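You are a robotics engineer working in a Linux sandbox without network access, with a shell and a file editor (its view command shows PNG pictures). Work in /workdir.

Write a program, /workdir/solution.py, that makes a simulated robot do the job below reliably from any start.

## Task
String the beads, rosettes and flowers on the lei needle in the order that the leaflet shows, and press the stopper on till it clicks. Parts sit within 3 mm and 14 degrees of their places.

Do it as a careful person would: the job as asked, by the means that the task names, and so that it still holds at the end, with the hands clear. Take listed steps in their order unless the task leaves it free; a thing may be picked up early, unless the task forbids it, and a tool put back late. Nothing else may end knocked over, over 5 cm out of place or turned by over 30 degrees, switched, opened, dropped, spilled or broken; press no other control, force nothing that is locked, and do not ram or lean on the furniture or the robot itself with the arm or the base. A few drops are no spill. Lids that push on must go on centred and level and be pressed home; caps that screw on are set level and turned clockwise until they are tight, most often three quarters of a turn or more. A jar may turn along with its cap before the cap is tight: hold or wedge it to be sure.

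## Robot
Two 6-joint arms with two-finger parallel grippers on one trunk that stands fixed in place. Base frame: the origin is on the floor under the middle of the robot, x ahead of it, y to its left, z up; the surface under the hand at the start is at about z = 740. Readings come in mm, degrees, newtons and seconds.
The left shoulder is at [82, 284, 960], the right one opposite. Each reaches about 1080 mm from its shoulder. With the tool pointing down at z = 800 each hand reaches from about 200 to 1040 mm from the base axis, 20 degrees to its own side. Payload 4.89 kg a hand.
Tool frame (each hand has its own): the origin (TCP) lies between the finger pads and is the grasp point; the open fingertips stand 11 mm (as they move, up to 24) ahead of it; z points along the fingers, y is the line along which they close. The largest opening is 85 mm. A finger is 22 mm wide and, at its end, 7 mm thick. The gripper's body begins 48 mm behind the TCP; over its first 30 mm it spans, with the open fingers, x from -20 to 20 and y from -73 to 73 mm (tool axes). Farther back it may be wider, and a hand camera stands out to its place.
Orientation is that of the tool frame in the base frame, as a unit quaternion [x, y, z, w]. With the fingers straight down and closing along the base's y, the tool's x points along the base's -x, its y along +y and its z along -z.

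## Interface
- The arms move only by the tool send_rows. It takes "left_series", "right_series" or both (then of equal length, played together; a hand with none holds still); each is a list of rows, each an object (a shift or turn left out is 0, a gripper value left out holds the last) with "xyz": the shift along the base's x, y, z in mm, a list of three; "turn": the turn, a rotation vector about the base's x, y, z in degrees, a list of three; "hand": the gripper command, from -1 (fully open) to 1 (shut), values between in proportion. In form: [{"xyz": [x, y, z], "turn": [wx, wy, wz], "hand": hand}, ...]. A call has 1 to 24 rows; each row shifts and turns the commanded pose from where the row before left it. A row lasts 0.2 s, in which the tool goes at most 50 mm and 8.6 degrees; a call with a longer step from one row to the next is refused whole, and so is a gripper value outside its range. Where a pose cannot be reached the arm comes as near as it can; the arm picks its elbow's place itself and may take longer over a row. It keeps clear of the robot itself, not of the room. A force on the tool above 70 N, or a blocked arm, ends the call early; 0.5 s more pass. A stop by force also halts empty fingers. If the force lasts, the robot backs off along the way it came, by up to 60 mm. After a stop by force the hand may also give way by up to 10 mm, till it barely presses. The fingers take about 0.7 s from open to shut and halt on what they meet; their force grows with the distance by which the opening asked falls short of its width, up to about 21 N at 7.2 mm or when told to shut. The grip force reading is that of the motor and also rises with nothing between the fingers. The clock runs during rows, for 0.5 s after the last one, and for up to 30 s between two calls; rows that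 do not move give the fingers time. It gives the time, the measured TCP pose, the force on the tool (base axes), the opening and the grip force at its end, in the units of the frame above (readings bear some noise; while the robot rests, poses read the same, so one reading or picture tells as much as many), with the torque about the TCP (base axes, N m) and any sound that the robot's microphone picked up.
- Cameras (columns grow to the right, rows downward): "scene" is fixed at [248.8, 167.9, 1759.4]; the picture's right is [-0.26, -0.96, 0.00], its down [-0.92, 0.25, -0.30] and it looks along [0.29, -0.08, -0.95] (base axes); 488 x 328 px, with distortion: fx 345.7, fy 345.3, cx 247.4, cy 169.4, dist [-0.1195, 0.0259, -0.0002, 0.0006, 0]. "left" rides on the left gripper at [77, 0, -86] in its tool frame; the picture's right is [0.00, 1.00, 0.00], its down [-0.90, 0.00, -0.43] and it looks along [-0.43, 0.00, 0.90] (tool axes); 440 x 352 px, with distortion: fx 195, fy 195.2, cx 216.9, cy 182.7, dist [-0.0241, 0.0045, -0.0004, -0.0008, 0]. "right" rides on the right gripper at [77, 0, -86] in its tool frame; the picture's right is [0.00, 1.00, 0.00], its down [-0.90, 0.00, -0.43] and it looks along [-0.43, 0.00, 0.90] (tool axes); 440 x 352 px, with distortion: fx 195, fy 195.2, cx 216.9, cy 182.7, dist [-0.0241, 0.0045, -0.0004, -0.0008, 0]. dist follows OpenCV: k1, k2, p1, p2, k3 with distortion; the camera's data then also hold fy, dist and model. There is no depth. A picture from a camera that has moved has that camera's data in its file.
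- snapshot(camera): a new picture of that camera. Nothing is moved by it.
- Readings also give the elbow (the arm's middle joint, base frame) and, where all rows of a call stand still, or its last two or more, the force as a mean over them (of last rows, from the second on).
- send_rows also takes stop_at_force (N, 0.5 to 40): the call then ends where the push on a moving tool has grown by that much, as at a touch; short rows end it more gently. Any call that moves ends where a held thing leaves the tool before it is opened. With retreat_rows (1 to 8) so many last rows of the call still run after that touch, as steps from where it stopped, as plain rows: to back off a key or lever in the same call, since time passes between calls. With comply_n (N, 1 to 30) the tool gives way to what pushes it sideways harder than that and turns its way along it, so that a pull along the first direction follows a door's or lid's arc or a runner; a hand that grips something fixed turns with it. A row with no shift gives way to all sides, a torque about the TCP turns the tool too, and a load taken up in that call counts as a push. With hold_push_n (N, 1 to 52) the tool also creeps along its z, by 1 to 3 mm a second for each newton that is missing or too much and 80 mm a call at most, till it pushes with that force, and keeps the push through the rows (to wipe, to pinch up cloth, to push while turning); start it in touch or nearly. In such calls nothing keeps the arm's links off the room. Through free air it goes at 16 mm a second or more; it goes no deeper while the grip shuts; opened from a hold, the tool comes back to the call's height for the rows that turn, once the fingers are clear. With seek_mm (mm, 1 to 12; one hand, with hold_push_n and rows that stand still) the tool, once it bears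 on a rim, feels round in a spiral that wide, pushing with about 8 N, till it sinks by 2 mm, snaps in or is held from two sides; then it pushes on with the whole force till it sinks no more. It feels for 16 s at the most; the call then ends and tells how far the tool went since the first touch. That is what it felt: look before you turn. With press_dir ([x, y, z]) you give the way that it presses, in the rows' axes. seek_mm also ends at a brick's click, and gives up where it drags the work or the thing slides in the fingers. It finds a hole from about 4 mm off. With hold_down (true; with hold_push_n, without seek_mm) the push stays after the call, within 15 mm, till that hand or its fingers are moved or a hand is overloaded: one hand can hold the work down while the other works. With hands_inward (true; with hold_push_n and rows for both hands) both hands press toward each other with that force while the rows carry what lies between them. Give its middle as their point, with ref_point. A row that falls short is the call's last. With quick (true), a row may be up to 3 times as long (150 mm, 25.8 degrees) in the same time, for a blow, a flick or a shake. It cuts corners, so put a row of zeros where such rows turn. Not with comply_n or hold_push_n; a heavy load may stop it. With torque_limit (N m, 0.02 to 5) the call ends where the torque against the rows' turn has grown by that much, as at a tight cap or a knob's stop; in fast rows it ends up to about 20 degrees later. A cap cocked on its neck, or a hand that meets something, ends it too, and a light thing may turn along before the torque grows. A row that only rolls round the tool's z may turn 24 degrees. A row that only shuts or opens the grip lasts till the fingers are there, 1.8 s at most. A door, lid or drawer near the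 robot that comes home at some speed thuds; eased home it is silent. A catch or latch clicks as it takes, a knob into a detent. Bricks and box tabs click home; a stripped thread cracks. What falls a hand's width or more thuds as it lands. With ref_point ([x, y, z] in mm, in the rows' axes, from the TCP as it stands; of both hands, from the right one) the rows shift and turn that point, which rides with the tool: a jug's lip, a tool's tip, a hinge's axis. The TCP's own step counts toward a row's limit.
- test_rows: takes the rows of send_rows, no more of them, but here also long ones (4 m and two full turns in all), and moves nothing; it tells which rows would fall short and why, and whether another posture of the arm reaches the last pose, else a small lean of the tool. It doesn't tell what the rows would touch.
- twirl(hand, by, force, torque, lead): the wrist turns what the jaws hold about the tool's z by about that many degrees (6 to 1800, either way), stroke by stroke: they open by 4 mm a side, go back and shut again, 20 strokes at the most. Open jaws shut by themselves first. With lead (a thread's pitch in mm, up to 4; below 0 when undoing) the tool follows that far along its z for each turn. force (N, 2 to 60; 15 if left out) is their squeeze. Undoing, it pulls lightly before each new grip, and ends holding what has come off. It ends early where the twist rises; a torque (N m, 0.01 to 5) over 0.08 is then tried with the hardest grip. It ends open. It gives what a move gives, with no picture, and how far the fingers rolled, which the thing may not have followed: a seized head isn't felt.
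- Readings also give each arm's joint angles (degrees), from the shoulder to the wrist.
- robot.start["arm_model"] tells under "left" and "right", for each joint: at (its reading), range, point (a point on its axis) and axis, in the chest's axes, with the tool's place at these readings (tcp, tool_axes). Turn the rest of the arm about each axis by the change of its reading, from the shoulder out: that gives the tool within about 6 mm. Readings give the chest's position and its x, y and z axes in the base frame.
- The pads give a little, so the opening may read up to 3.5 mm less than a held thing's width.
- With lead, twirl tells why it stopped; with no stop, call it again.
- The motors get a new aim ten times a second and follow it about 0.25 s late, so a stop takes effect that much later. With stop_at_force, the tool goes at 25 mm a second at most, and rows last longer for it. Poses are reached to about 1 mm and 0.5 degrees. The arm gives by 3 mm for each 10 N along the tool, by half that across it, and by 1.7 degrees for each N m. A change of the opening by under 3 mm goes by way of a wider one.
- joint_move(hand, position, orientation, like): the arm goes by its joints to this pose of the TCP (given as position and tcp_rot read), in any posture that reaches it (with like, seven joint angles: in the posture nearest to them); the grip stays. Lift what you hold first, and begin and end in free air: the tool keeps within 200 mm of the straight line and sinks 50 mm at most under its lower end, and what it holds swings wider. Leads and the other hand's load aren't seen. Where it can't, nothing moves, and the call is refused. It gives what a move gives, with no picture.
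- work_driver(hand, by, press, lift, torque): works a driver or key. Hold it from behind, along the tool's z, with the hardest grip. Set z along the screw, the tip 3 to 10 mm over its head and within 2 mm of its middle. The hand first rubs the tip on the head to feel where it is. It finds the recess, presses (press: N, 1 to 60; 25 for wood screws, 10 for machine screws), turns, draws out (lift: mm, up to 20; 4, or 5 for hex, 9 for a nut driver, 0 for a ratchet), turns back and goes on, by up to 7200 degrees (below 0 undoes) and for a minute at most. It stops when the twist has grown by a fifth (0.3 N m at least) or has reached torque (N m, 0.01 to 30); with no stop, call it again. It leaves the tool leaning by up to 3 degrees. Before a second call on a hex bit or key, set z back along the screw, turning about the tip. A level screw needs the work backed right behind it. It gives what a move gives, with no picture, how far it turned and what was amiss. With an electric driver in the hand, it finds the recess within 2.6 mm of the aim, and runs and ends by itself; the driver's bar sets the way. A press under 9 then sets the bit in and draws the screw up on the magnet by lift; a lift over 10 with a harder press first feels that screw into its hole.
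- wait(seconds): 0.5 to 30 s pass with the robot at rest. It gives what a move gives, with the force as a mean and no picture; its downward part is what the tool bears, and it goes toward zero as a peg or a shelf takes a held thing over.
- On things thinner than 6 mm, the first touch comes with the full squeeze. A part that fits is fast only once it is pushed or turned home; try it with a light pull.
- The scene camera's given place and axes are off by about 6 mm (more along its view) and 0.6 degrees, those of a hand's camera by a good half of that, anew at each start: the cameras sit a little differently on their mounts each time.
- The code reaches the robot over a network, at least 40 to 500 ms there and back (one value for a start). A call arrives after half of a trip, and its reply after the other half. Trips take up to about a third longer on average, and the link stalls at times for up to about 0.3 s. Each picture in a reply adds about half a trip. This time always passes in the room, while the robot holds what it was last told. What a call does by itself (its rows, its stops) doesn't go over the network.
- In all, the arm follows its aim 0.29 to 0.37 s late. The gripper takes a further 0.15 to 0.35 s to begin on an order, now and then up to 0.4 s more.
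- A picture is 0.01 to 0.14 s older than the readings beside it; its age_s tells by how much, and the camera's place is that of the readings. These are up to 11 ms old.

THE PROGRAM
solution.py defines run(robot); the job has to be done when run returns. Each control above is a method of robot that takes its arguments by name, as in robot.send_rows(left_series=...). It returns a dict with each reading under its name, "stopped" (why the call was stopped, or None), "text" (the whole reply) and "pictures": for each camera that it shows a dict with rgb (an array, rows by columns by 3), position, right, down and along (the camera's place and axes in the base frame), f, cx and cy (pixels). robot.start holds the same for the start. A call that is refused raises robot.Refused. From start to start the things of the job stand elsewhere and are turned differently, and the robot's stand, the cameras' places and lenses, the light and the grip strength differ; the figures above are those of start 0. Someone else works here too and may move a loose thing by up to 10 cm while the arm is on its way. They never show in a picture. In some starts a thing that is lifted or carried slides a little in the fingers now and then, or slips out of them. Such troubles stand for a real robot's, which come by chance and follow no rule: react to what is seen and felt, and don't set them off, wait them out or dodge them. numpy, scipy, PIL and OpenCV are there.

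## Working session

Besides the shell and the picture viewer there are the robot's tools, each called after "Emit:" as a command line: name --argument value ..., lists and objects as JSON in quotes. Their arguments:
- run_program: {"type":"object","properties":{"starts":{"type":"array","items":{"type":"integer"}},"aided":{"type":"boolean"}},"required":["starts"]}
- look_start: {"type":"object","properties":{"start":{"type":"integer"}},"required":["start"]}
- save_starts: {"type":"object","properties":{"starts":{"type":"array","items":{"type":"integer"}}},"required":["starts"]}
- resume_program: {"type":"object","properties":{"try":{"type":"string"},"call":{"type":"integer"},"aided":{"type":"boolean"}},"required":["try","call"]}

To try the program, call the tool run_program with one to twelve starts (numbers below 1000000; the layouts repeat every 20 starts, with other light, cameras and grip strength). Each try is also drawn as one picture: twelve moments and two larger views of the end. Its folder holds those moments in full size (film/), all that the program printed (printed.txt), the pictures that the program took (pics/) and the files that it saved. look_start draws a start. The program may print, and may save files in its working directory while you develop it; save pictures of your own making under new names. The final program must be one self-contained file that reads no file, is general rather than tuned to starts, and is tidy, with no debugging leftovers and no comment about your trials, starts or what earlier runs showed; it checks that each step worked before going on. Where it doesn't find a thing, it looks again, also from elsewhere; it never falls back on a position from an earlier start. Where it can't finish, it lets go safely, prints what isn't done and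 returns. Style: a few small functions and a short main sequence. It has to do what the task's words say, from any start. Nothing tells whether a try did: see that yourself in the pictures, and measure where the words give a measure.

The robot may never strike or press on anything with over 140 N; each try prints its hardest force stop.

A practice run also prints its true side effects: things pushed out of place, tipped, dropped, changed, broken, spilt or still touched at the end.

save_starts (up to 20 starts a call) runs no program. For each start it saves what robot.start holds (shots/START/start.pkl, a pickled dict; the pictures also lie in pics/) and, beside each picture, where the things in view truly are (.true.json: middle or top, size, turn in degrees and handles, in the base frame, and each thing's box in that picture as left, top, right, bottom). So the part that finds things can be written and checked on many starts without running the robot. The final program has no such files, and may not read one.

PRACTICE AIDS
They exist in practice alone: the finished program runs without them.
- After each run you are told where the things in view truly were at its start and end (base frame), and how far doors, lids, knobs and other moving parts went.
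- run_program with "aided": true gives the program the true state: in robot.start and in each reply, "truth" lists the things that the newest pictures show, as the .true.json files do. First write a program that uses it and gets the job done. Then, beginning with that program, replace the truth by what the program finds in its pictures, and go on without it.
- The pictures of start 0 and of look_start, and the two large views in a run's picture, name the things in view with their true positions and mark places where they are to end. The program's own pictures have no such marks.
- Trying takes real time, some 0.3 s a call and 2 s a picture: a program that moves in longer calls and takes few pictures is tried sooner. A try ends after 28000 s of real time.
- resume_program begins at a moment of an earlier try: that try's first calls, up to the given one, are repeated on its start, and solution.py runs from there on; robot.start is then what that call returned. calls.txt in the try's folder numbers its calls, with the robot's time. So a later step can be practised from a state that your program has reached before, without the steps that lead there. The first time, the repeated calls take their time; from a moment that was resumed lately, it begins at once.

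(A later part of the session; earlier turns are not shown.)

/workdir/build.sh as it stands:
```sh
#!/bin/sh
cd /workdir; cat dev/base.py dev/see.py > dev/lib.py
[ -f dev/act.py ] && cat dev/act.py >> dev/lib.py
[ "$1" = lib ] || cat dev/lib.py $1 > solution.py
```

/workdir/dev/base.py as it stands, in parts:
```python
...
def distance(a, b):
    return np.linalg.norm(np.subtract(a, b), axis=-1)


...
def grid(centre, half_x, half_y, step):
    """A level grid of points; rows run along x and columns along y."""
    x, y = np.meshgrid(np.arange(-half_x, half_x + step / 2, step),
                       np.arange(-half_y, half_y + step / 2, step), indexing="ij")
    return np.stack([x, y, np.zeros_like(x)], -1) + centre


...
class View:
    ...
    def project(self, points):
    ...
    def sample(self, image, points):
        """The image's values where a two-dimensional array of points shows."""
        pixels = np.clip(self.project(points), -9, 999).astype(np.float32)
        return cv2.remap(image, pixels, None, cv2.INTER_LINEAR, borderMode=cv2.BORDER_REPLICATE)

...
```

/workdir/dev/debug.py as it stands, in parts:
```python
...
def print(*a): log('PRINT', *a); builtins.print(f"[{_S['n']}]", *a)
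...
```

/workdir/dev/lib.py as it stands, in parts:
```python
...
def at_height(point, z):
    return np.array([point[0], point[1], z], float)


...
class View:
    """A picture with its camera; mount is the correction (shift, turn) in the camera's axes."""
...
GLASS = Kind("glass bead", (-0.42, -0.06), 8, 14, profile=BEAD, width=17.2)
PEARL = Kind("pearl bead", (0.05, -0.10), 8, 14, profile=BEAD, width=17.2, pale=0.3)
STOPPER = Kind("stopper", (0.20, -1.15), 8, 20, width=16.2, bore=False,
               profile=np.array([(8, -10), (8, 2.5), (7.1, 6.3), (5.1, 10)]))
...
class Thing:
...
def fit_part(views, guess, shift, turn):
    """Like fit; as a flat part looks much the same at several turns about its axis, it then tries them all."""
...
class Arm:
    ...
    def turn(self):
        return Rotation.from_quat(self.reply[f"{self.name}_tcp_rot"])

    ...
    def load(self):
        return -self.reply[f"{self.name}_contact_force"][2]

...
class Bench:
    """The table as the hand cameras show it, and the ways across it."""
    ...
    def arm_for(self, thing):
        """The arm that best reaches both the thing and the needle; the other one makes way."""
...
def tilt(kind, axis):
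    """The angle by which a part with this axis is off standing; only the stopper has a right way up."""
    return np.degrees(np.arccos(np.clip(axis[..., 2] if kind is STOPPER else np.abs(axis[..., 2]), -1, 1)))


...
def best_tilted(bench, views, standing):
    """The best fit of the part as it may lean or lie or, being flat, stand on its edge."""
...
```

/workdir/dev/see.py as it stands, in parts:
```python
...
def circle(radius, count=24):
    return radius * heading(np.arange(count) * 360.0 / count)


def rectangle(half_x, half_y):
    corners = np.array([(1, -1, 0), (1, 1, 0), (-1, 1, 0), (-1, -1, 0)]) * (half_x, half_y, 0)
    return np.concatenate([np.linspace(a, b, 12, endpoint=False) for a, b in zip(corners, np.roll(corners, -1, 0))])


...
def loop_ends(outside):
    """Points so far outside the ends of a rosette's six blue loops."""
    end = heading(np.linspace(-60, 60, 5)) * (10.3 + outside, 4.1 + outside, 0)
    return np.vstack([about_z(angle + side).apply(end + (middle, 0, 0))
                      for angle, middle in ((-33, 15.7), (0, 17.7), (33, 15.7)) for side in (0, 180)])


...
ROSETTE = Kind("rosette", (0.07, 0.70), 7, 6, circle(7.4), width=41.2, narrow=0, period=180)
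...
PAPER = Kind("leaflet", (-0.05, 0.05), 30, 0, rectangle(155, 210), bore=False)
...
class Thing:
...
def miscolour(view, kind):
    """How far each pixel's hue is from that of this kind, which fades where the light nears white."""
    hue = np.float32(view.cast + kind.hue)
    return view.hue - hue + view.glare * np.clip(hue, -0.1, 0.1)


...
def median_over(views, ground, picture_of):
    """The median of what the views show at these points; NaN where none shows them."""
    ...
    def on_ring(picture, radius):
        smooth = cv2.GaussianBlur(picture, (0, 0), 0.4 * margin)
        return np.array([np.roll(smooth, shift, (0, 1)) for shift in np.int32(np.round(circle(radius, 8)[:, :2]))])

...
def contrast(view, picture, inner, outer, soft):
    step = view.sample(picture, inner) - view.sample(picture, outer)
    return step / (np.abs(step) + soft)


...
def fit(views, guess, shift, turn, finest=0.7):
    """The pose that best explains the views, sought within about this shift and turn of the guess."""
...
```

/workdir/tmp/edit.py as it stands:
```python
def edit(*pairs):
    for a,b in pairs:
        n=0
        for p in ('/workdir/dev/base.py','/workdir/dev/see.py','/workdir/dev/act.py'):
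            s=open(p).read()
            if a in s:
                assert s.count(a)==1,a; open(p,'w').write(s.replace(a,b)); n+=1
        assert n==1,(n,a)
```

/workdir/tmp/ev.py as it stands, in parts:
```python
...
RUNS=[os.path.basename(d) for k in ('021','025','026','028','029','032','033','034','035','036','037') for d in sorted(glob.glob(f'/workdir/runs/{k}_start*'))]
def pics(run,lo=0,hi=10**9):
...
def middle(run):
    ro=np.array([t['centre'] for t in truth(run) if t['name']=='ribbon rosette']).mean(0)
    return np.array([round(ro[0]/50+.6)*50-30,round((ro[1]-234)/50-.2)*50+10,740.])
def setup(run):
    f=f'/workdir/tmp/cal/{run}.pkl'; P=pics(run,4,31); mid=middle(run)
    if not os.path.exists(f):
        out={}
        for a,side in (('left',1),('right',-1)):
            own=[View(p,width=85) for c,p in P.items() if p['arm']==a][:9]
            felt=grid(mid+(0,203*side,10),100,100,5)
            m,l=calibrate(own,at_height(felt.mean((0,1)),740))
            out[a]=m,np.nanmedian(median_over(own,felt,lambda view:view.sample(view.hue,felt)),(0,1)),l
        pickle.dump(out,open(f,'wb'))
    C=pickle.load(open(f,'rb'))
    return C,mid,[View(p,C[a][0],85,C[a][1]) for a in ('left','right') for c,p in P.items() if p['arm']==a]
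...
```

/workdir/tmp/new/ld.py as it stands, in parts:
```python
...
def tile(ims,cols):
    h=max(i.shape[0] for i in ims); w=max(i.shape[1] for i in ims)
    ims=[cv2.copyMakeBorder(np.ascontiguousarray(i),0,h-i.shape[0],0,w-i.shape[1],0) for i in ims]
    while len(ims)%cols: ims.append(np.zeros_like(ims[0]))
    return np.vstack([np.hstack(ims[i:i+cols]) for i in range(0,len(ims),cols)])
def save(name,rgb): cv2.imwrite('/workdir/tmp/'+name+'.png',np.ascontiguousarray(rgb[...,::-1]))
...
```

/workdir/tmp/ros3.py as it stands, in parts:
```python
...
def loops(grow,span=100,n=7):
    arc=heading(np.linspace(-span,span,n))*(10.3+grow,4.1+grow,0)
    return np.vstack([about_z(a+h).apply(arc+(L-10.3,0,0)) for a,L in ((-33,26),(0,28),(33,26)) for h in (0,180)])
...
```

```bash
cd /workdir/tmp && cat > ev8.py <<'EOF'
from ev import *
import lib
cv2.setNumThreads(1); lib.RANK=2
A=pickle.load(open('triples.pkl','rb')); b=Bench(FakeRobot); b.table=739.6; rng=np.random.default_rng(int(sys.argv[1]))
K={'pearl bead':PEARL,'glass bead':GLASS,'needle stopper':STOPPER}
def insp(vs,kind,c):
    standing=fit_part(vs,Thing(kind,c),(6,6,9),(0,0,0)); part=best_tilted(b,vs,standing)
    return standing if part.score.mean() < standing.score.mean() + 0.035 or tilt(kind, part.axis) < 10 else part
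out=[]
for run in RUNS[int(sys.argv[1]):60:2]:
    C=pickle.load(open(f'cal/{run}.pkl','rb'))
    for n,c,tr in A[run]:
        if n!='pearl bead': continue
        P=pics(run,tr[0],tr[-1]); vs=[View(P[m],C[P[m]['arm']][0],85,C[P[m]['arm']][1]) for m in tr]
        p=insp(vs,K[n],at_height(c+rng.normal(size=3)*2,752)); out.append((run,tr,c,p.centre-c,p.score,tilt(PEARL,p.axis)))
pickle.dump(out,open(f'ev8_{sys.argv[1]}.pkl','wb'))
if sys.argv[1]=='0':
    run='032_start106'; C=pickle.load(open(f'cal/{run}.pkl','rb')); P=pics(run,160,394)
    for tr,c in (((168,170,172),(896,-252)),((224,226,228),(836,-128)),((224,226,228,230,232,235),(836,-128)),((256,258,260),(838,-128)),((287,289,291),(950,-250)),((319,321,323),(950,-245)),((351,353,355),(838,-128)),((382,384,386),(950,-245))):
        vs=[View(P[m],C[P[m]['arm']][0],85,C[P[m]['arm']][1]) for m in tr]
        p=insp(vs,PEARL,at_height(c,752)); print('false',tr,p.centre,p.score,np.median(p.score).round(2))
EOF
export OMP_NUM_THREADS=1 OPENBLAS_NUM_THREADS=1; (timeout 570 python ev8.py 0 & timeout 570 python ev8.py 1; wait); python - <<'EOF'
from ld import *
O=pickle.load(open('ev8_0.pkl','rb'))+pickle.load(open('ev8_1.pkl','rb'))
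print(len(O),np.percentile([np.median(o[4]) for o in O],[0,5,25,50,100]),np.percentile([np.linalg.norm(o[3]) for o in O],[50,90,95,100]))
for o in sorted(O,key=lambda o:np.median(o[4]))[:10]: print(o)
print([ (o[0],o[3]) for o in O if np.linalg.norm(o[3])>2])
EOF
```

```text
false (168, 170, 172) [ 910.65 -248.45  750.92] [ 0.35  0.36 -0.07] 0.35
false (224, 226, 228) [ 833.57 -121.34  754.9 ] [0.3  0.08 0.29] 0.29
false (224, 226, 228, 230, 232, 235) [ 837.25 -124.12  746.37] [0.24 0.09 0.36 0.31 0.43 0.26] 0.29
false (256, 258, 260) [ 837.04 -124.03  745.98] [0.25 0.36 0.46] 0.36
false (287, 289, 291) [ 959.58 -242.31  755.46] [0.38 0.37 0.23] 0.37
false (319, 321, 323) [ 961.34 -251.26  752.31] [0.39 0.34 0.21] 0.34
false (351, 353, 355) [ 835.7  -121.79  755.71] [0.43 0.36 0.08] 0.36
false (382, 384, 386) [ 960.22 -241.72  757.75] [0.37 0.33 0.25] 0.33
117 [0.04 0.54 1.01 1.06 1.28] [ 1.    1.83  2.82 21.45]
('032_start100', [350, 352, 354], array([470., 118., 747.]), array([-0.19,  1.37,  7.56]), array([ 1.04,  0.04, -0.08]), np.float64(0.0))
('029_start89', [121, 123, 125], array([ 676., -448.,  747.]), array([ -0.54,  -1.37, -14.82]), array([0.97, 0.02, 0.04]), np.float64(0.0))
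('021_start59', [192, 194, 196], array([891., -39., 750.]), array([-1.52, -1.9 ,  4.73]), array([1.07, 0.02, 0.04]), np.float64(12.145587022041175))
('026_start67', [169, 171, 173], array([853.,   5., 750.]), array([ -4.02, -11.83, -17.43]), array([0.26, 0.23, 0.26]), np.float64(84.86075658618064))
('028_start77', [338, 340, 342], array([ 690., -303.,  757.]), array([ -3.64, -10.37, -11.5 ]), array([0.27, 0.39, 0.22]), np.float64(52.968458770300764))
('032_start107', [333, 335, 337], array([ 903., -101.,  749.]), array([1.63, 3.46, 0.59]), array([0.7 , 0.53, 0.51]), np.float64(75.71416454233906))
('021_start47', [316, 318, 320], array([ 903., -101.,  749.]), array([0.95, 0.02, 1.57]), array([0.6 , 0.54, 0.38]), np.float64(59.00612691594855))
('029_start87', [329, 331, 333], array([ 903., -101.,  749.]), array([ 0.25, -0.13,  0.57]), array([0.7 , 0.54, 0.55]), np.float64(79.82308836617167))
('026_start67', [422, 424, 426], array([ 903., -101.,  749.]), array([ 0.19, -0.21,  0.76]), array([0.76, 0.6 , 0.43]), np.float64(74.07558503873688))
('021_start43', [334, 336, 338], array([ 417., -151.,  748.]), array([0.29, 0.05, 1.01]), array([0.81, 0.59, 0.62]), np.float64(43.76445076428299))
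[('028_start70', array([1.  , 0.75, 2.24])), ('028_start76', array([-1.12, -1.97, -0.26])), ('032_start100', array([-0.19,  1.37,  7.56])), ('021_start59', array([-1.52, -1.9 ,  4.73])), ('026_start63', array([ 0.89, -0.83,  1.62])), ('026_start67', array([ -4.02, -11.83, -17.43])), ('028_start77', array([ -3.64, -10.37, -11.5 ])), ('029_start89', array([ -0.54,  -1.37, -14.82])), ('032_start107', array([1.63, 3.46, 0.59]))]
```

```bash
cd /workdir/tmp && python - <<'EOF'
from edit import edit
edit(
('''    rivals = np.sort(on_ring(like, size + margin), 0)[-RANK:].mean(0)
    off = np.linalg.norm(on_ring(view.sample(miscolour(view, kind), ground), size - margin).mean(0), axis=2)
    lead = on_ring(like, size - margin).mean(0) - rivals
''','''    rivals = np.sort(on_ring(like, size + margin), 0)[-2 if kind.pale else -3:]  # pale edges and corners abound
    lead = on_ring(like, size - margin).mean(0) - rivals.mean(0)
    off = np.linalg.norm(on_ring(view.sample(miscolour(view, kind), ground), size - margin).mean(0), axis=2)
'''),
('''    bore: bool = True\n''','''    sure: float = 0.28  # the score with which a close look confirms it\n    bore: bool = True\n'''),
('''width=17.2, pale=0.3)''','''width=17.2, pale=0.3, sure=0.44)'''),
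('''width=41.2, narrow=0''','''width=41.2, sure=0.7, narrow=0'''),
('''    if np.median(part.score) < (0.7 if kind is ROSETTE else 0.28):
        bench.false_spots.append(guess.centre)
''','''    if np.median(part.score) < kind.sure:
'''),
('''self.false_spots, self.failed_grips = [], []''','''self.tried_spots, self.failed_grips = [], []'''),
('''            found.sort(key=lambda thing: sum(distance(thing.centre, place) < 15 for place in self.false_spots))
''','''            found.sort(key=self.promise, reverse=True)
'''),
('''    def plausible(self, thing):''','''    def promise(self, thing):
        """A spot's score, which shrinks each time that a hand has gone there in vain."""
        return thing.score * 0.4 ** sum(distance(thing.centre, place) < 15 for place in self.tried_spots)

    def plausible(self, thing):'''),
('''        arm = bench.arm_for(guess)
''','''        arm = bench.arm_for(guess)
        bench.tried_spots.append(guess.centre)
'''),
)
EOF
cd .. && ./build.sh lib && cd tmp && cat > lf.py <<'EOF'
from ev import *
o={**pickle.load(open('ev2_0.pkl','rb')),**pickle.load(open('ev2_1.pkl','rb'))}
ims=[]
for run in ('032_start106','026_start69','021_start42','028_start77'):
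    C,mid,V=setup(run); r=o[run]; L=Thing(PAPER,r['leaf'][0],Rotation.from_quat(r['lt']))
    for v in (V[4],V[5],V[13],V[14]):
        im=v.picture['rgb'].copy()
        for p in v.project(L.centre+L.turn.apply(PAPER.outline)): cv2.circle(im,tuple(np.int32(p)),2,(255,0,0),-1)
        ims.append(im)
save('o',tile(ims,4))
EOF
python lf.py
```

```text
(no output)
```

View /workdir/tmp/o.png

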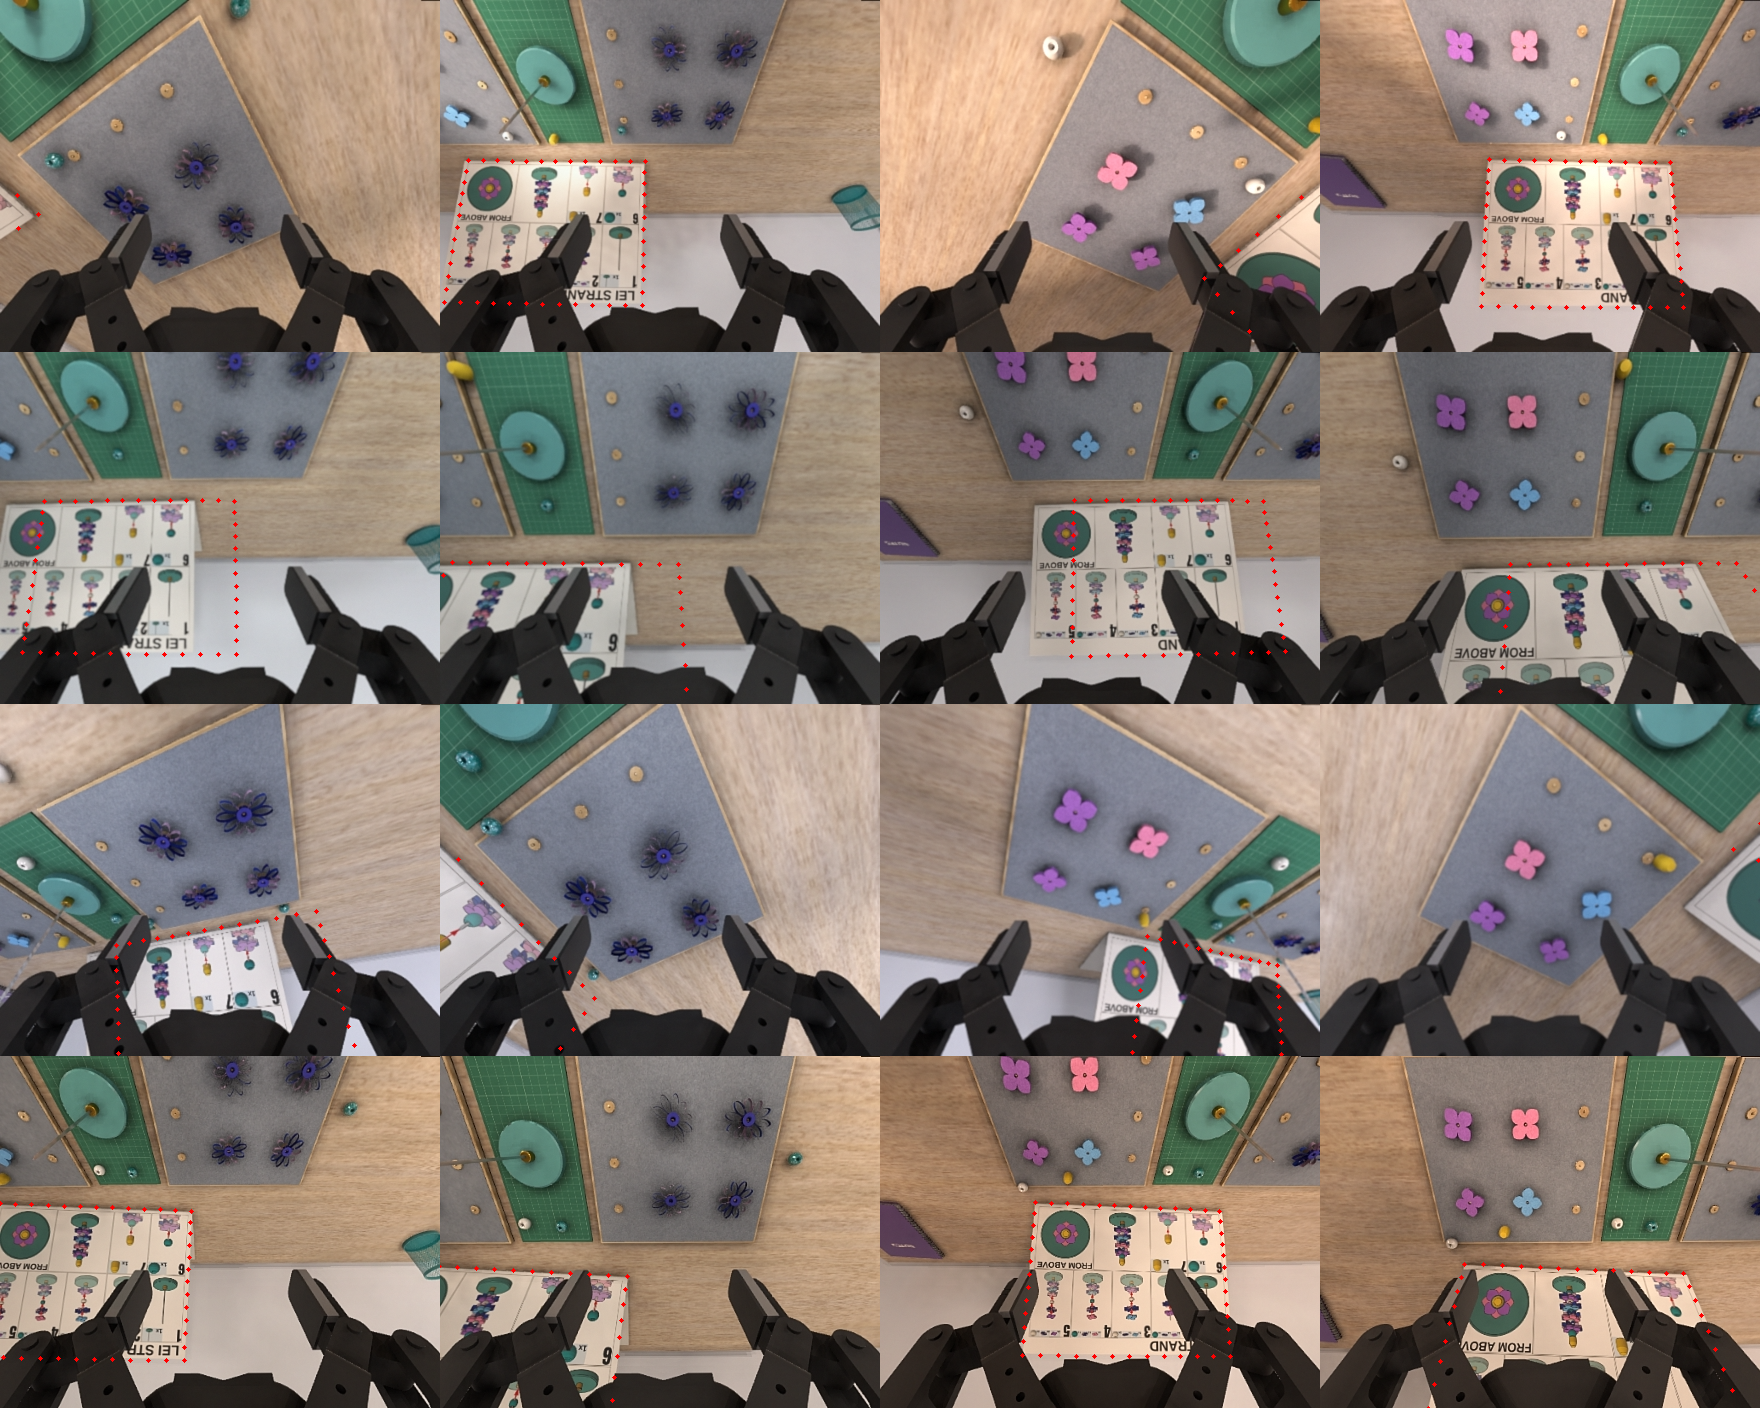

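```bash
cd /workdir/tmp && cat > lf2.py <<'EOF'
from ev import *
run='032_start106'; C,mid,V=setup(run); P=pics(run,4,394); W=lambda c:View(P[c],C[P[c]['arm']][0],85,C[P[c]['arm']][1])
def lfit(cs,n=6):
    vs=[W(c) for c in cs]
    fs=[fit(vs,Thing(PAPER, mid + (252, 0, 134), Rotation.from_euler("y", -60, degrees=True)),(30, 150, 0), (0, 0, 8), 2) for _ in range(n)]
    print([f"{f.centre[0]:.0f},{f.centre[1]:.0f},{f.yaw:.1f}:{f.score.mean():.3f}" for f in fs]); return max(fs,key=lambda f:f.score.mean())
L=lfit([c for c in P if 20<=c<=34]); print([c for c in P if c<45])
for a in (182,206,238,269,301,333,364): lfit([c for c in P if a<=c<=a+13],4)
ims=[]
for c in (164,168,170,172,178,183,198,200):
    v=W(c); im=v.picture['rgb'].copy(); o=PAPER.outline; o=np.vstack([o+(np.roll(o,-1,0)-o)*k/4 for k in range(4)])
    for p in v.project(L.centre+L.turn.apply(o)): cv2.circle(im,tuple(np.int32(np.clip(p,-99,999))),1,(255,0,0),-1)
    cv2.putText(im,str(c),(3,16),0,.55,(255,255,0),2); ims.append(im)
save('o',tile(ims,4))
EOF
python lf2.py
```

```text
['980,-106,-0.8:0.119', '979,-52,-0.8:0.099', '977,107,1.9:0.077', '980,-106,-0.8:0.119', '980,-106,-0.8:0.119', '979,-107,-0.4:0.118']
[5, 6, 8, 9, 11, 12, 14, 15, 17, 18, 20, 21, 23, 24, 26, 27, 29, 30, 32, 33, 36, 38, 40]
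['1001,3,5.6:0.083', '1001,3,5.6:0.084', '1002,3,5.8:0.087', '1000,4,5.7:0.080']
['897,87,10.9:0.063', '1037,-94,0.2:0.075', '1036,-112,0.3:0.074', '1036,-111,0.9:0.074']
['1040,-1,-4.7:0.035', '1037,-98,1.9:0.057', '1037,-98,0.9:0.065', '1037,-15,-2.1:0.049']
['1037,-158,-0.6:0.081', '1037,-158,-0.3:0.084', '1037,-159,-0.3:0.084', '1037,-158,0.0:0.086']
['1039,-20,-1.5:0.064', '1039,-21,-1.3:0.065', '1039,-21,-1.4:0.065', '1038,-20,-2.1:0.057']
['1040,-2,-1.4:0.050', '893,121,10.3:0.055', '1038,-17,-1.2:0.050', '1037,-13,-1.4:0.043']
['1040,-0,-2.3:0.058', '1038,-131,-0.1:0.073', '1038,-7,-1.8:0.059', '1037,-91,0.1:0.072']
```

View /workdir/tmp/o.png

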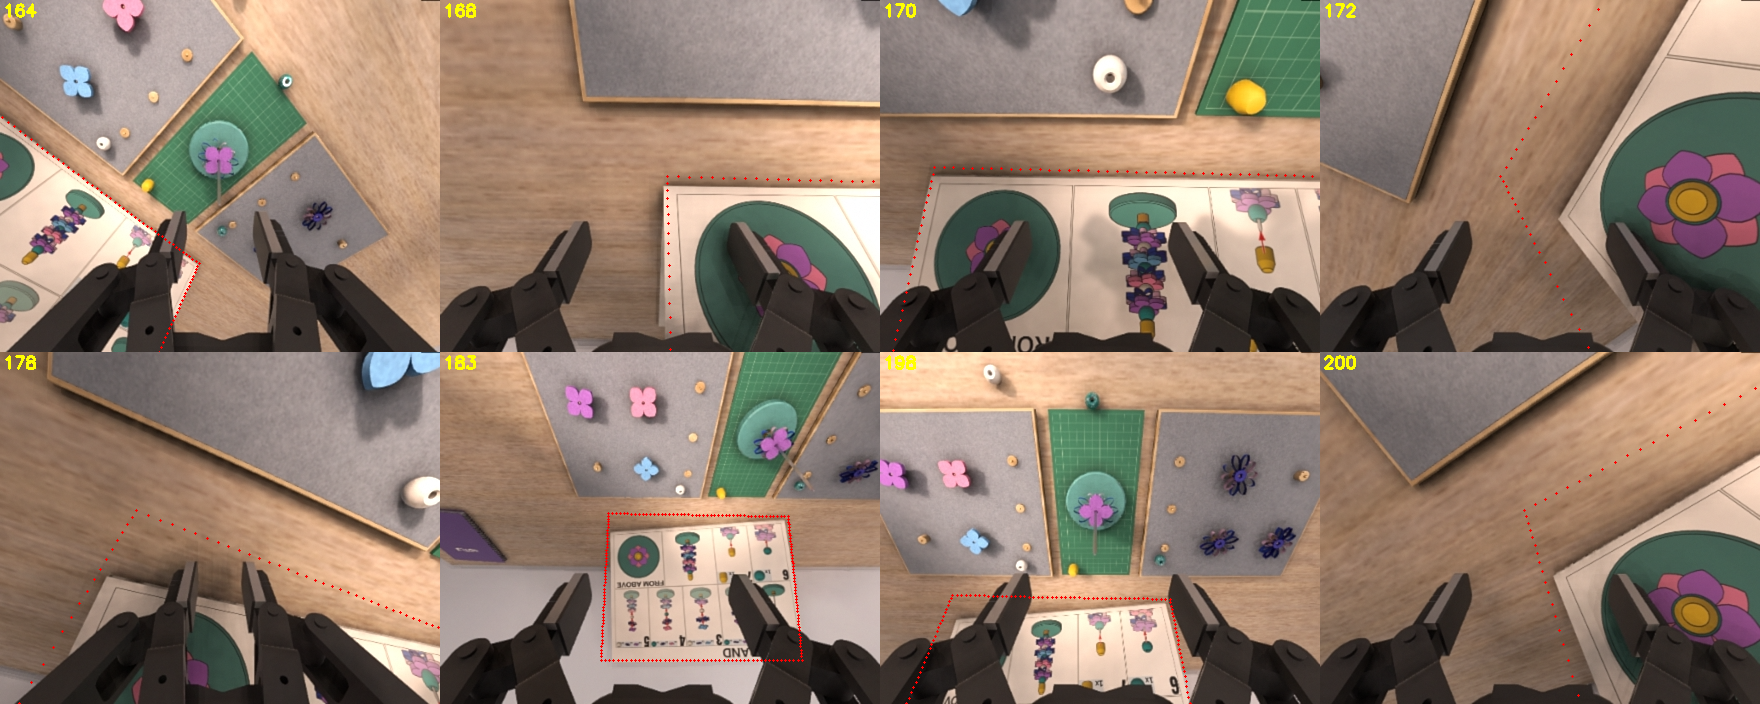

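```bash
cd /workdir/tmp && cat > lf3.py <<'EOF'
from ev import *
ims=[]; cs=[]
for run in ('032_start106','028_start77','029_start85','029_start88','029_start83','032_start104'):
    C,mid,V=setup(run); P=pics(run,4,34); vs=[View(p,C[p['arm']][0],85,C[p['arm']][1]) for p in P.values()]
    fs=[fit(vs[-10:],Thing(PAPER, mid + (252, 0, 134), Rotation.from_euler("y", -60, degrees=True)),(30, 150, 0), (0, 0, 8), 2) for _ in range(5)]
    L=max(fs,key=lambda f:f.score.mean()); g=grid(np.zeros(3),170,225,1.0); G=L.centre+g@L.turn.as_matrix().T
    im=np.nan_to_num(median_over(vs,G,lambda v:v.sample(np.float32(v.picture['rgb']),G))).astype(np.uint8)
    h=np.log(im+12.); m=np.uint8((h[...,0]-h[...,1]<-0.15)); m[:,130:]=0; m[170:]=0
    c=max(cv2.findContours(m,0,1)[0],key=cv2.contourArea); (y,x),r=cv2.minEnclosingCircle(c); print(run,round(x-170,1),round(y-225,1),round(r,1),np.median((h[...,0]-h[...,1])[m>0]).round(2))
    ims.append(im[::-1,::-1])
save('o',tile(ims,3))
EOF
python lf3.py
```

```text
032_start106 -89.8 -144.3 50.8 -0.28
028_start77 -88.6 -140.3 51.1 -0.27
029_start85 -87.8 -140.8 50.7 -0.35
029_start88 -89.2 -140.9 51.2 -0.32
029_start83 -87.5 -144.5 53.5 -0.36
032_start104 -87.7 -140.6 51.7 -0.32
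```

View /workdir/tmp/o.png

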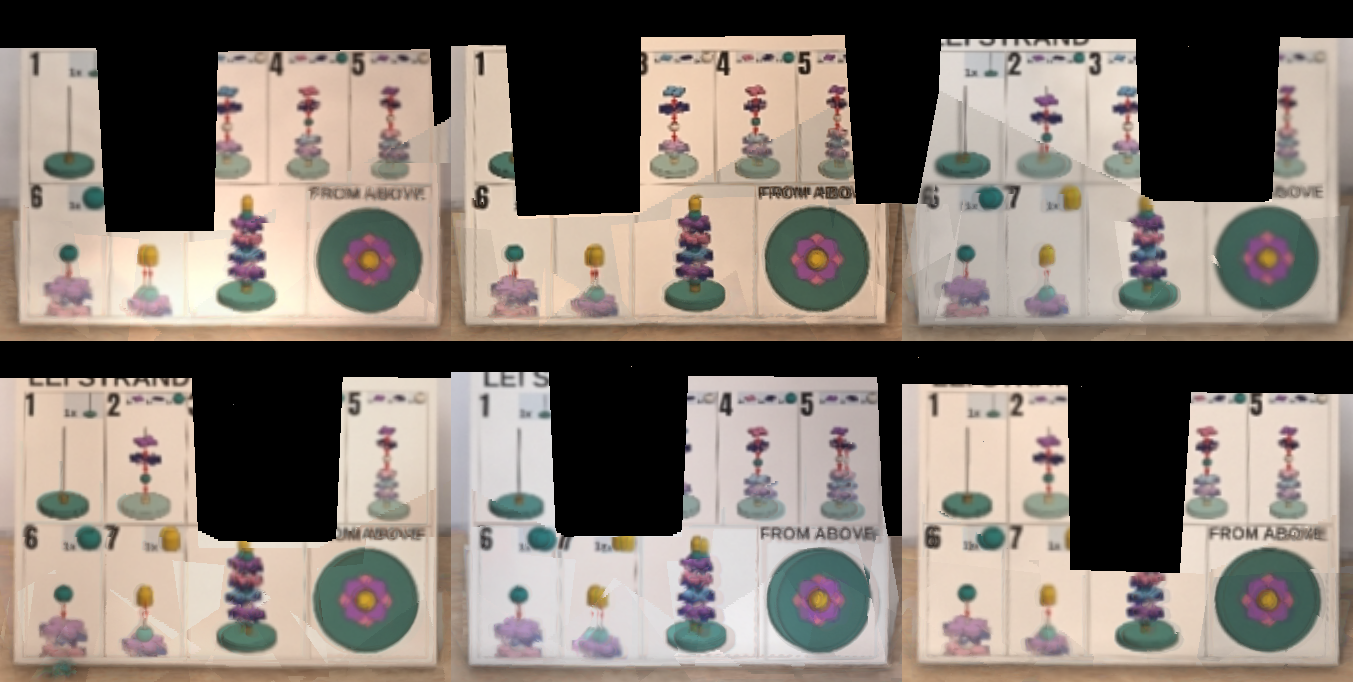

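```bash
cd /workdir/tmp && python - <<'EOF'
from edit import edit
edit(
('''    """How well each pose explains the view: by its edge, its dark bore and a rosette's blue loops."""''',
 '''    """How well each pose explains the view: by its edge, a dark bore, a rosette's loops or the leaflet's disc."""'''),
('''place(loop_ends(2.5)), 0.15).mean(1)\n''','''place(loop_ends(2.5)), 0.15).mean(1)
    if kind is PAPER:
        outer, inner = (place(circle(51 + side * reach) + PRINTED_DISC) for side in (1, -1))
        score += 0.5 * contrast(view, view.hue[..., 0], outer, inner, 0.15).mean(1)\n'''),
('''rectangle(155, 210), bore=False)\n''','''rectangle(155, 210), bore=False)
PRINTED_DISC = np.array([-88.5, -141.5, 0.0])  # where the leaflet shows the green stand from above\n'''),
)
EOF
cd .. && ./build.sh lib && cd tmp && python - <<'EOF'
s=open('ev.py').read()
s=s.replace("""P=pics(run,4,31); mid=middle(run)
""","""P=pics(run,1,40); mid=middle(run)
    cs=sorted(P); n=2*sum(1 for c in cs if c+1 in P); P={c:P[c] for c in cs[n-18:n]}
""")
open('ev.py','w').write(s)
EOF
cat > lf4.py <<'EOF'
from ev import *
cv2.setNumThreads(1)
lean=lambda mid:Thing(PAPER, mid + (252, 0, 134), Rotation.from_euler("y", -60, degrees=True))
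sets=[]
for run in RUNS[int(sys.argv[1]):60:2]:
    C,mid,V=setup(run); H=V[4:9]+V[13:]
    F=np.array([[*(f.centre-mid)[:2],f.yaw,f.score.mean(),np.sort(f.score)[-2]] for f in [fit(H,lean(mid),(30,150,0),(0,0,8),2) for _ in range(4)]])
    print(int(run[9:])%20,run[9:],len(V),F[F[:,3].argmax()],'spread',np.ptp(F,axis=0)[:4],flush=True)
if sys.argv[1]=='1':
    run='032_start106'; C,mid,V=setup(run); P=pics(run,180,394)
    for a in (182,206,238,269,301,333,364):
        vs=[View(p,C[p['arm']][0],85,C[p['arm']][1]) for c,p in P.items() if a<=c<=a+13]
        print(99,[f"{f.centre[0]:.0f},{f.centre[1]:.0f},{f.yaw:.1f}:{f.score.mean():.3f}" for f in [fit(vs,lean(mid),(30,150,0),(0,0,8),2) for _ in range(4)]])
EOF
export OMP_NUM_THREADS=1 OPENBLAS_NUM_THREADS=1; (timeout 570 python lf4.py 0 >e0.txt & timeout 570 python lf4.py 1 >e1.txt; wait); sort -n e0.txt e1.txt | tr -s ' '
```

```text
0 100 18 [243.35 -31.01 -1.28 0.24 0.45] spread [0.19 0.06 0.07 0. ]
0 40 18 [243.56 -32.11 -1.31 0.25 0.5 ] spread [0.11 0.28 0.11 0. ]
0 60 18 [242.19 -31.44 -1.08 0.23 0.43] spread [0.6 0.36 0.2 0. ]
0 80 18 [243.31 -31.16 -1.38 0.22 0.42] spread [0.35 0.11 0.09 0. ]
1 101 18 [254.72 -21.99 -5.24 0.24 0.43] spread [0.19 0.22 0.16 0. ]
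1 41 18 [253.75 -22.22 -5.49 0.25 0.53] spread [0.45 0.32 0.24 0. ]
1 61 18 [254.44 -20.88 -5.66 0.23 0.47] spread [0.9 0.45 0.19 0. ]
1 81 18 [254.28 -19.62 -5.26 0.21 0.42] spread [0.02 1.39 0.24 0. ]
2 102 18 [242.81 59.17 -1.03 0.28 0.46] spread [0.56 0.53 0.19 0. ]
2 42 18 [242.55 60.12 -0.8 0.25 0.38] spread [0.18 0.12 0.07 0. ]
2 62 18 [243.9 58.83 -1.34 0.28 0.43] spread [0.12 0.23 0.1 0. ]
2 82 18 [243.56 59.16 -1.21 0.29 0.47] spread [0.38 0.44 0.14 0. ]
3 103 18 [239.61 -61.87 -1.22 0.26 0.46] spread [0.1 0.33 0.19 0. ]
3 43 18 [238.8 -61.74 -1.12 0.26 0.43] spread [0.07 0.18 0.08 0. ]
3 63 18 [238.55 -61.85 -0.81 0.26 0.5 ] spread [0.45 0.36 0.14 0. ]
3 83 18 [239.18 -60.17 -1.11 0.25 0.46] spread [0.87 0.6 0.13 0. ]
4 104 18 [273.9 1.1 3.21 0.22 0.48] spread [0.35 0.15 0.15 0. ]
4 44 18 [273.79 -0.65 2.71 0.23 0.46] spread [0.13 0.3 0.08 0. ]
4 64 18 [274.53 -0.4 2.73 0.22 0.38] spread [0.1 0.18 0.09 0. ]
4 84 18 [275.78 -0.81 2.31 0.22 0.43] spread [0.36 0.27 0.08 0. ]
5 105 18 [246.57 78.78 0.73 0.26 0.43] spread [0.67 0.62 0.29 0.01]
5 45 18 [247.77 78.16 0.21 0.28 0.48] spread [0.37 0.58 0.13 0. ]
5 65 18 [247.8 82.14 0.65 0.24 0.41] spread [0.42 0.2 0.06 0. ]
5 85 18 [247.4 78.97 0.26 0.28 0.46] spread [0.81 0.24 0.17 0. ]
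6 106 18 [259.32 -69.42 -1.34 0.23 0.43] spread [0.54 0.41 0.16 0. ]
6 46 18 [259.44 -69.69 -1.79 0.27 0.5 ] spread [0.82 0.27 0.48 0.01]
6 66 18 [258.64 -69.83 -1.42 0.22 0.4 ] spread [0.91 0.56 0.46 0. ]
6 86 18 [258.26 -68.59 -1.22 0.22 0.41] spread [0.26 0.31 0.07 0. ]
7 107 18 [257.4 -42.91 -3.27 0.22 0.42] spread [0.76 0.45 0.38 0. ]
7 47 18 [255.9 -42.73 -3.49 0.22 0.41] spread [0.47 0.35 0.12 0. ]
7 67 18 [256.61 -41.4 -2.87 0.23 0.46] spread [0.09 2.49 0.45 0. ]
7 87 18 [255.69 -43.49 -3.21 0.25 0.48] spread [0.19 0.14 0.09 0. ]
8 108 18 [251.64 46.34 -0.53 0.27 0.43] spread [0.57 0.15 0.27 0. ]
8 48 18 [251.42 45.14 -0.6 0.26 0.41] spread [0.26 0.2 0.06 0. ]
8 68 18 [250.93 46.84 -0.88 0.31 0.5 ] spread [0.22 0.3 0.07 0. ]
8 88 18 [250.93 45.24 -0.54 0.27 0.48] spread [0.37 0.25 0.04 0. ]
9 109 18 [264.88 -92.93 0.38 0.26 0.46] spread [0.78 0.27 0.39 0.01]
9 49 18 [264.01 -91.91 0.85 0.24 0.43] spread [0.53 0.09 0.16 0. ]
9 69 18 [264.23 -92.13 0.57 0.22 0.43] spread [1.68 0.8 0.22 0.01]
9 89 18 [262.9 -91.18 1.08 0.26 0.49] spread [0.45 1.47 0.47 0.01]
10 50 18 [249.81 76.54 -0.98 0.28 0.44] spread [0.16 0.23 0.16 0. ]
10 70 18 [250.98 76.85 -1.46 0.27 0.46] spread [1.22 0.92 0.53 0.01]
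11 51 18 [263.17 -62.08 -6.4 0.2 0.39] spread [2.08 2.9 0.81 0. ]
11 71 18 [262.93 -61.84 -6.2 0.21 0.43] spread [0.6 0.57 0.26 0. ]
12 52 18 [255.01 80.27 2.89 0.29 0.51] spread [0.09 0.32 0.11 0. ]
12 72 18 [255.23 79.52 2.88 0.24 0.42] spread [0.4 0.18 0.14 0. ]
13 53 18 [232.47 21.66 1.7 0.29 0.47] spread [0.37 0.25 0.1 0. ]
13 73 18 [233.58 20.86 1.66 0.27 0.47] spread [0.76 0.28 0.57 0. ]
14 54 18 [278.47 -13.98 -0.8 0.2 0.39] spread [0.41 0.19 0.11 0. ]
14 74 18 [277.55 -16.65 -1.03 0.22 0.44] spread [1.35 1.04 0.55 0.01]
15 55 18 [260.02 53.02 -0.89 0.23 0.43] spread [2.81 0.76 1.22 0.01]
15 75 18 [258.76 54.23 0.32 0.24 0.46] spread [0.5 0.4 0.26 0. ]
16 56 18 [250.25 89.93 0.15 0.28 0.51] spread [0.41 0.36 0.23 0. ]
16 76 18 [252.12 86. -0.03 0.27 0.45] spread [0.59 0.8 0.46 0. ]
17 57 18 [263.73 -99.67 -3.6 0.22 0.42] spread [0.15 0.12 0.16 0. ]
17 77 18 [ 262.83 -100.93 -3.68 0.23 0.43] spread [0.2 0.17 0.07 0. ]
18 58 18 [252.98 107.35 -9.38 0.22 0.41] spread [0.18 0.34 0.09 0. ]
18 78 18 [252.17 108.03 -8.66 0.23 0.4 ] spread [0.62 1.08 0.63 0.01]
19 59 18 [ 245.7 -124.27 0.04 0.23 0.44] spread [1.2 0.54 0.34 0.01]
19 79 18 [ 244.1 -124.78 1.08 0.23 0.44] spread [1.88 0.93 0.74 0. ]
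99 ['1012,-104,6.7:0.187', '1012,-104,6.7:0.189', '1013,-104,6.7:0.193', '1011,-104,7.1:0.185']
99 ['1036,-93,-0.1:0.163', '1035,-93,0.2:0.157', '1036,-93,-0.3:0.163', '1034,-92,0.7:0.153']
99 ['1036,-99,0.7:0.188', '1036,-100,-0.2:0.186', '1036,-99,0.4:0.189', '1036,-99,0.3:0.190']
99 ['1037,-101,-0.3:0.210', '1036,-99,0.5:0.211', '1037,-101,-0.4:0.209', '1037,-101,-0.2:0.209']
99 ['1037,-90,0.4:0.165', '1035,-91,0.1:0.153', '1036,-90,0.9:0.162', '1037,-90,0.9:0.165']
99 ['1037,-99,0.7:0.153', '1033,-97,2.3:0.133', '1032,-99,0.4:0.127', '1032,-97,2.3:0.130']
99 ['1038,-92,-0.1:0.192', '1037,-92,-0.0:0.187', '1038,-92,-0.5:0.190', '1038,-92,0.0:0.191']
```

```bash
cd /workdir/tmp; for r in 032_start108 032_start102; do python - $r <<'EOF'
import sys
L=[l.split() for l in open(f'../runs/{sys.argv[1]}/calls.txt')]
d=[int(L[i][0]) for i in range(len(L)-1) if L[i][3]=='snapshot'==L[i+1][3]]
print(sys.argv[1],[c for c in d if c-3 not in d])
runs=[];n=0
for l in L:
    if l[3]=='send_rows': n+=1
    else:
        if n>=3: runs.append(f'{l[0]}:{n}')
        n=0
print(' '.join(runs))
EOF
done
```

```text
032_start108 [2, 260, 297]
41:3 47:5 61:9 71:3 79:7 91:7 100:8 113:3 119:5 131:7 146:6 152:5 167:10 186:6 200:9 213:3 220:6 235:10 255:4 260:4 292:3 297:4 331:5 344:12 357:5 368:6 385:5 397:7 410:3 416:5 431:10 443:3 449:5 462:8 475:3 481:5 494:8 508:4 514:5 527:8 545:5 560:10 572:3 578:5 590:7
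032_start102 [2, 151]
47:3 53:5 62:4 70:7 78:7 86:7 91:4 96:4 102:5 110:7 114:3 118:3 123:4 127:3 133:5 141:7 151:9 194:11 202:3 208:5 222:9 232:3 238:5 250:7 265:5 271:5 286:10 304:5 316:7 333:5 347:9 366:6 381:10 395:4 401:5 413:7 431:6 445:9 458:3 465:6 480:10 494:4 500:5 514:9 528:5 534:5 545:6 563:5 574:6 587:3 593:5 608:10 621:3 627:5 642:10
```

```bash
cd /workdir/tmp && cat > v2.py <<'EOF'
from ev import *
ims=[]
for run,cs in (('032_start108',None),('032_start102',None)):
    P=pics(run,240,340) if '108' in run else pics(run,36,200)
    cs=[c for c in P if c+1 not in P and c-1 not in P]
    if '108' in run: cs=[c for c in cs if c<335][:15]
    else: cs=[c for c in cs if c not in (70,78,86,96,102,114,118,123,133)][:20]
    for c in cs:
        im=P[c]['rgb'][20:290,50:390].copy(); cv2.putText(im,f"{run[9:]} {c} {P[c]['arm'][0]} {np.round(P[c]['position']).astype(int)}",(3,16),0,.55,(255,255,0),2); ims.append(im)
save('o',tile(ims,5))
EOF
python v2.py
```

```text
(no output)
```

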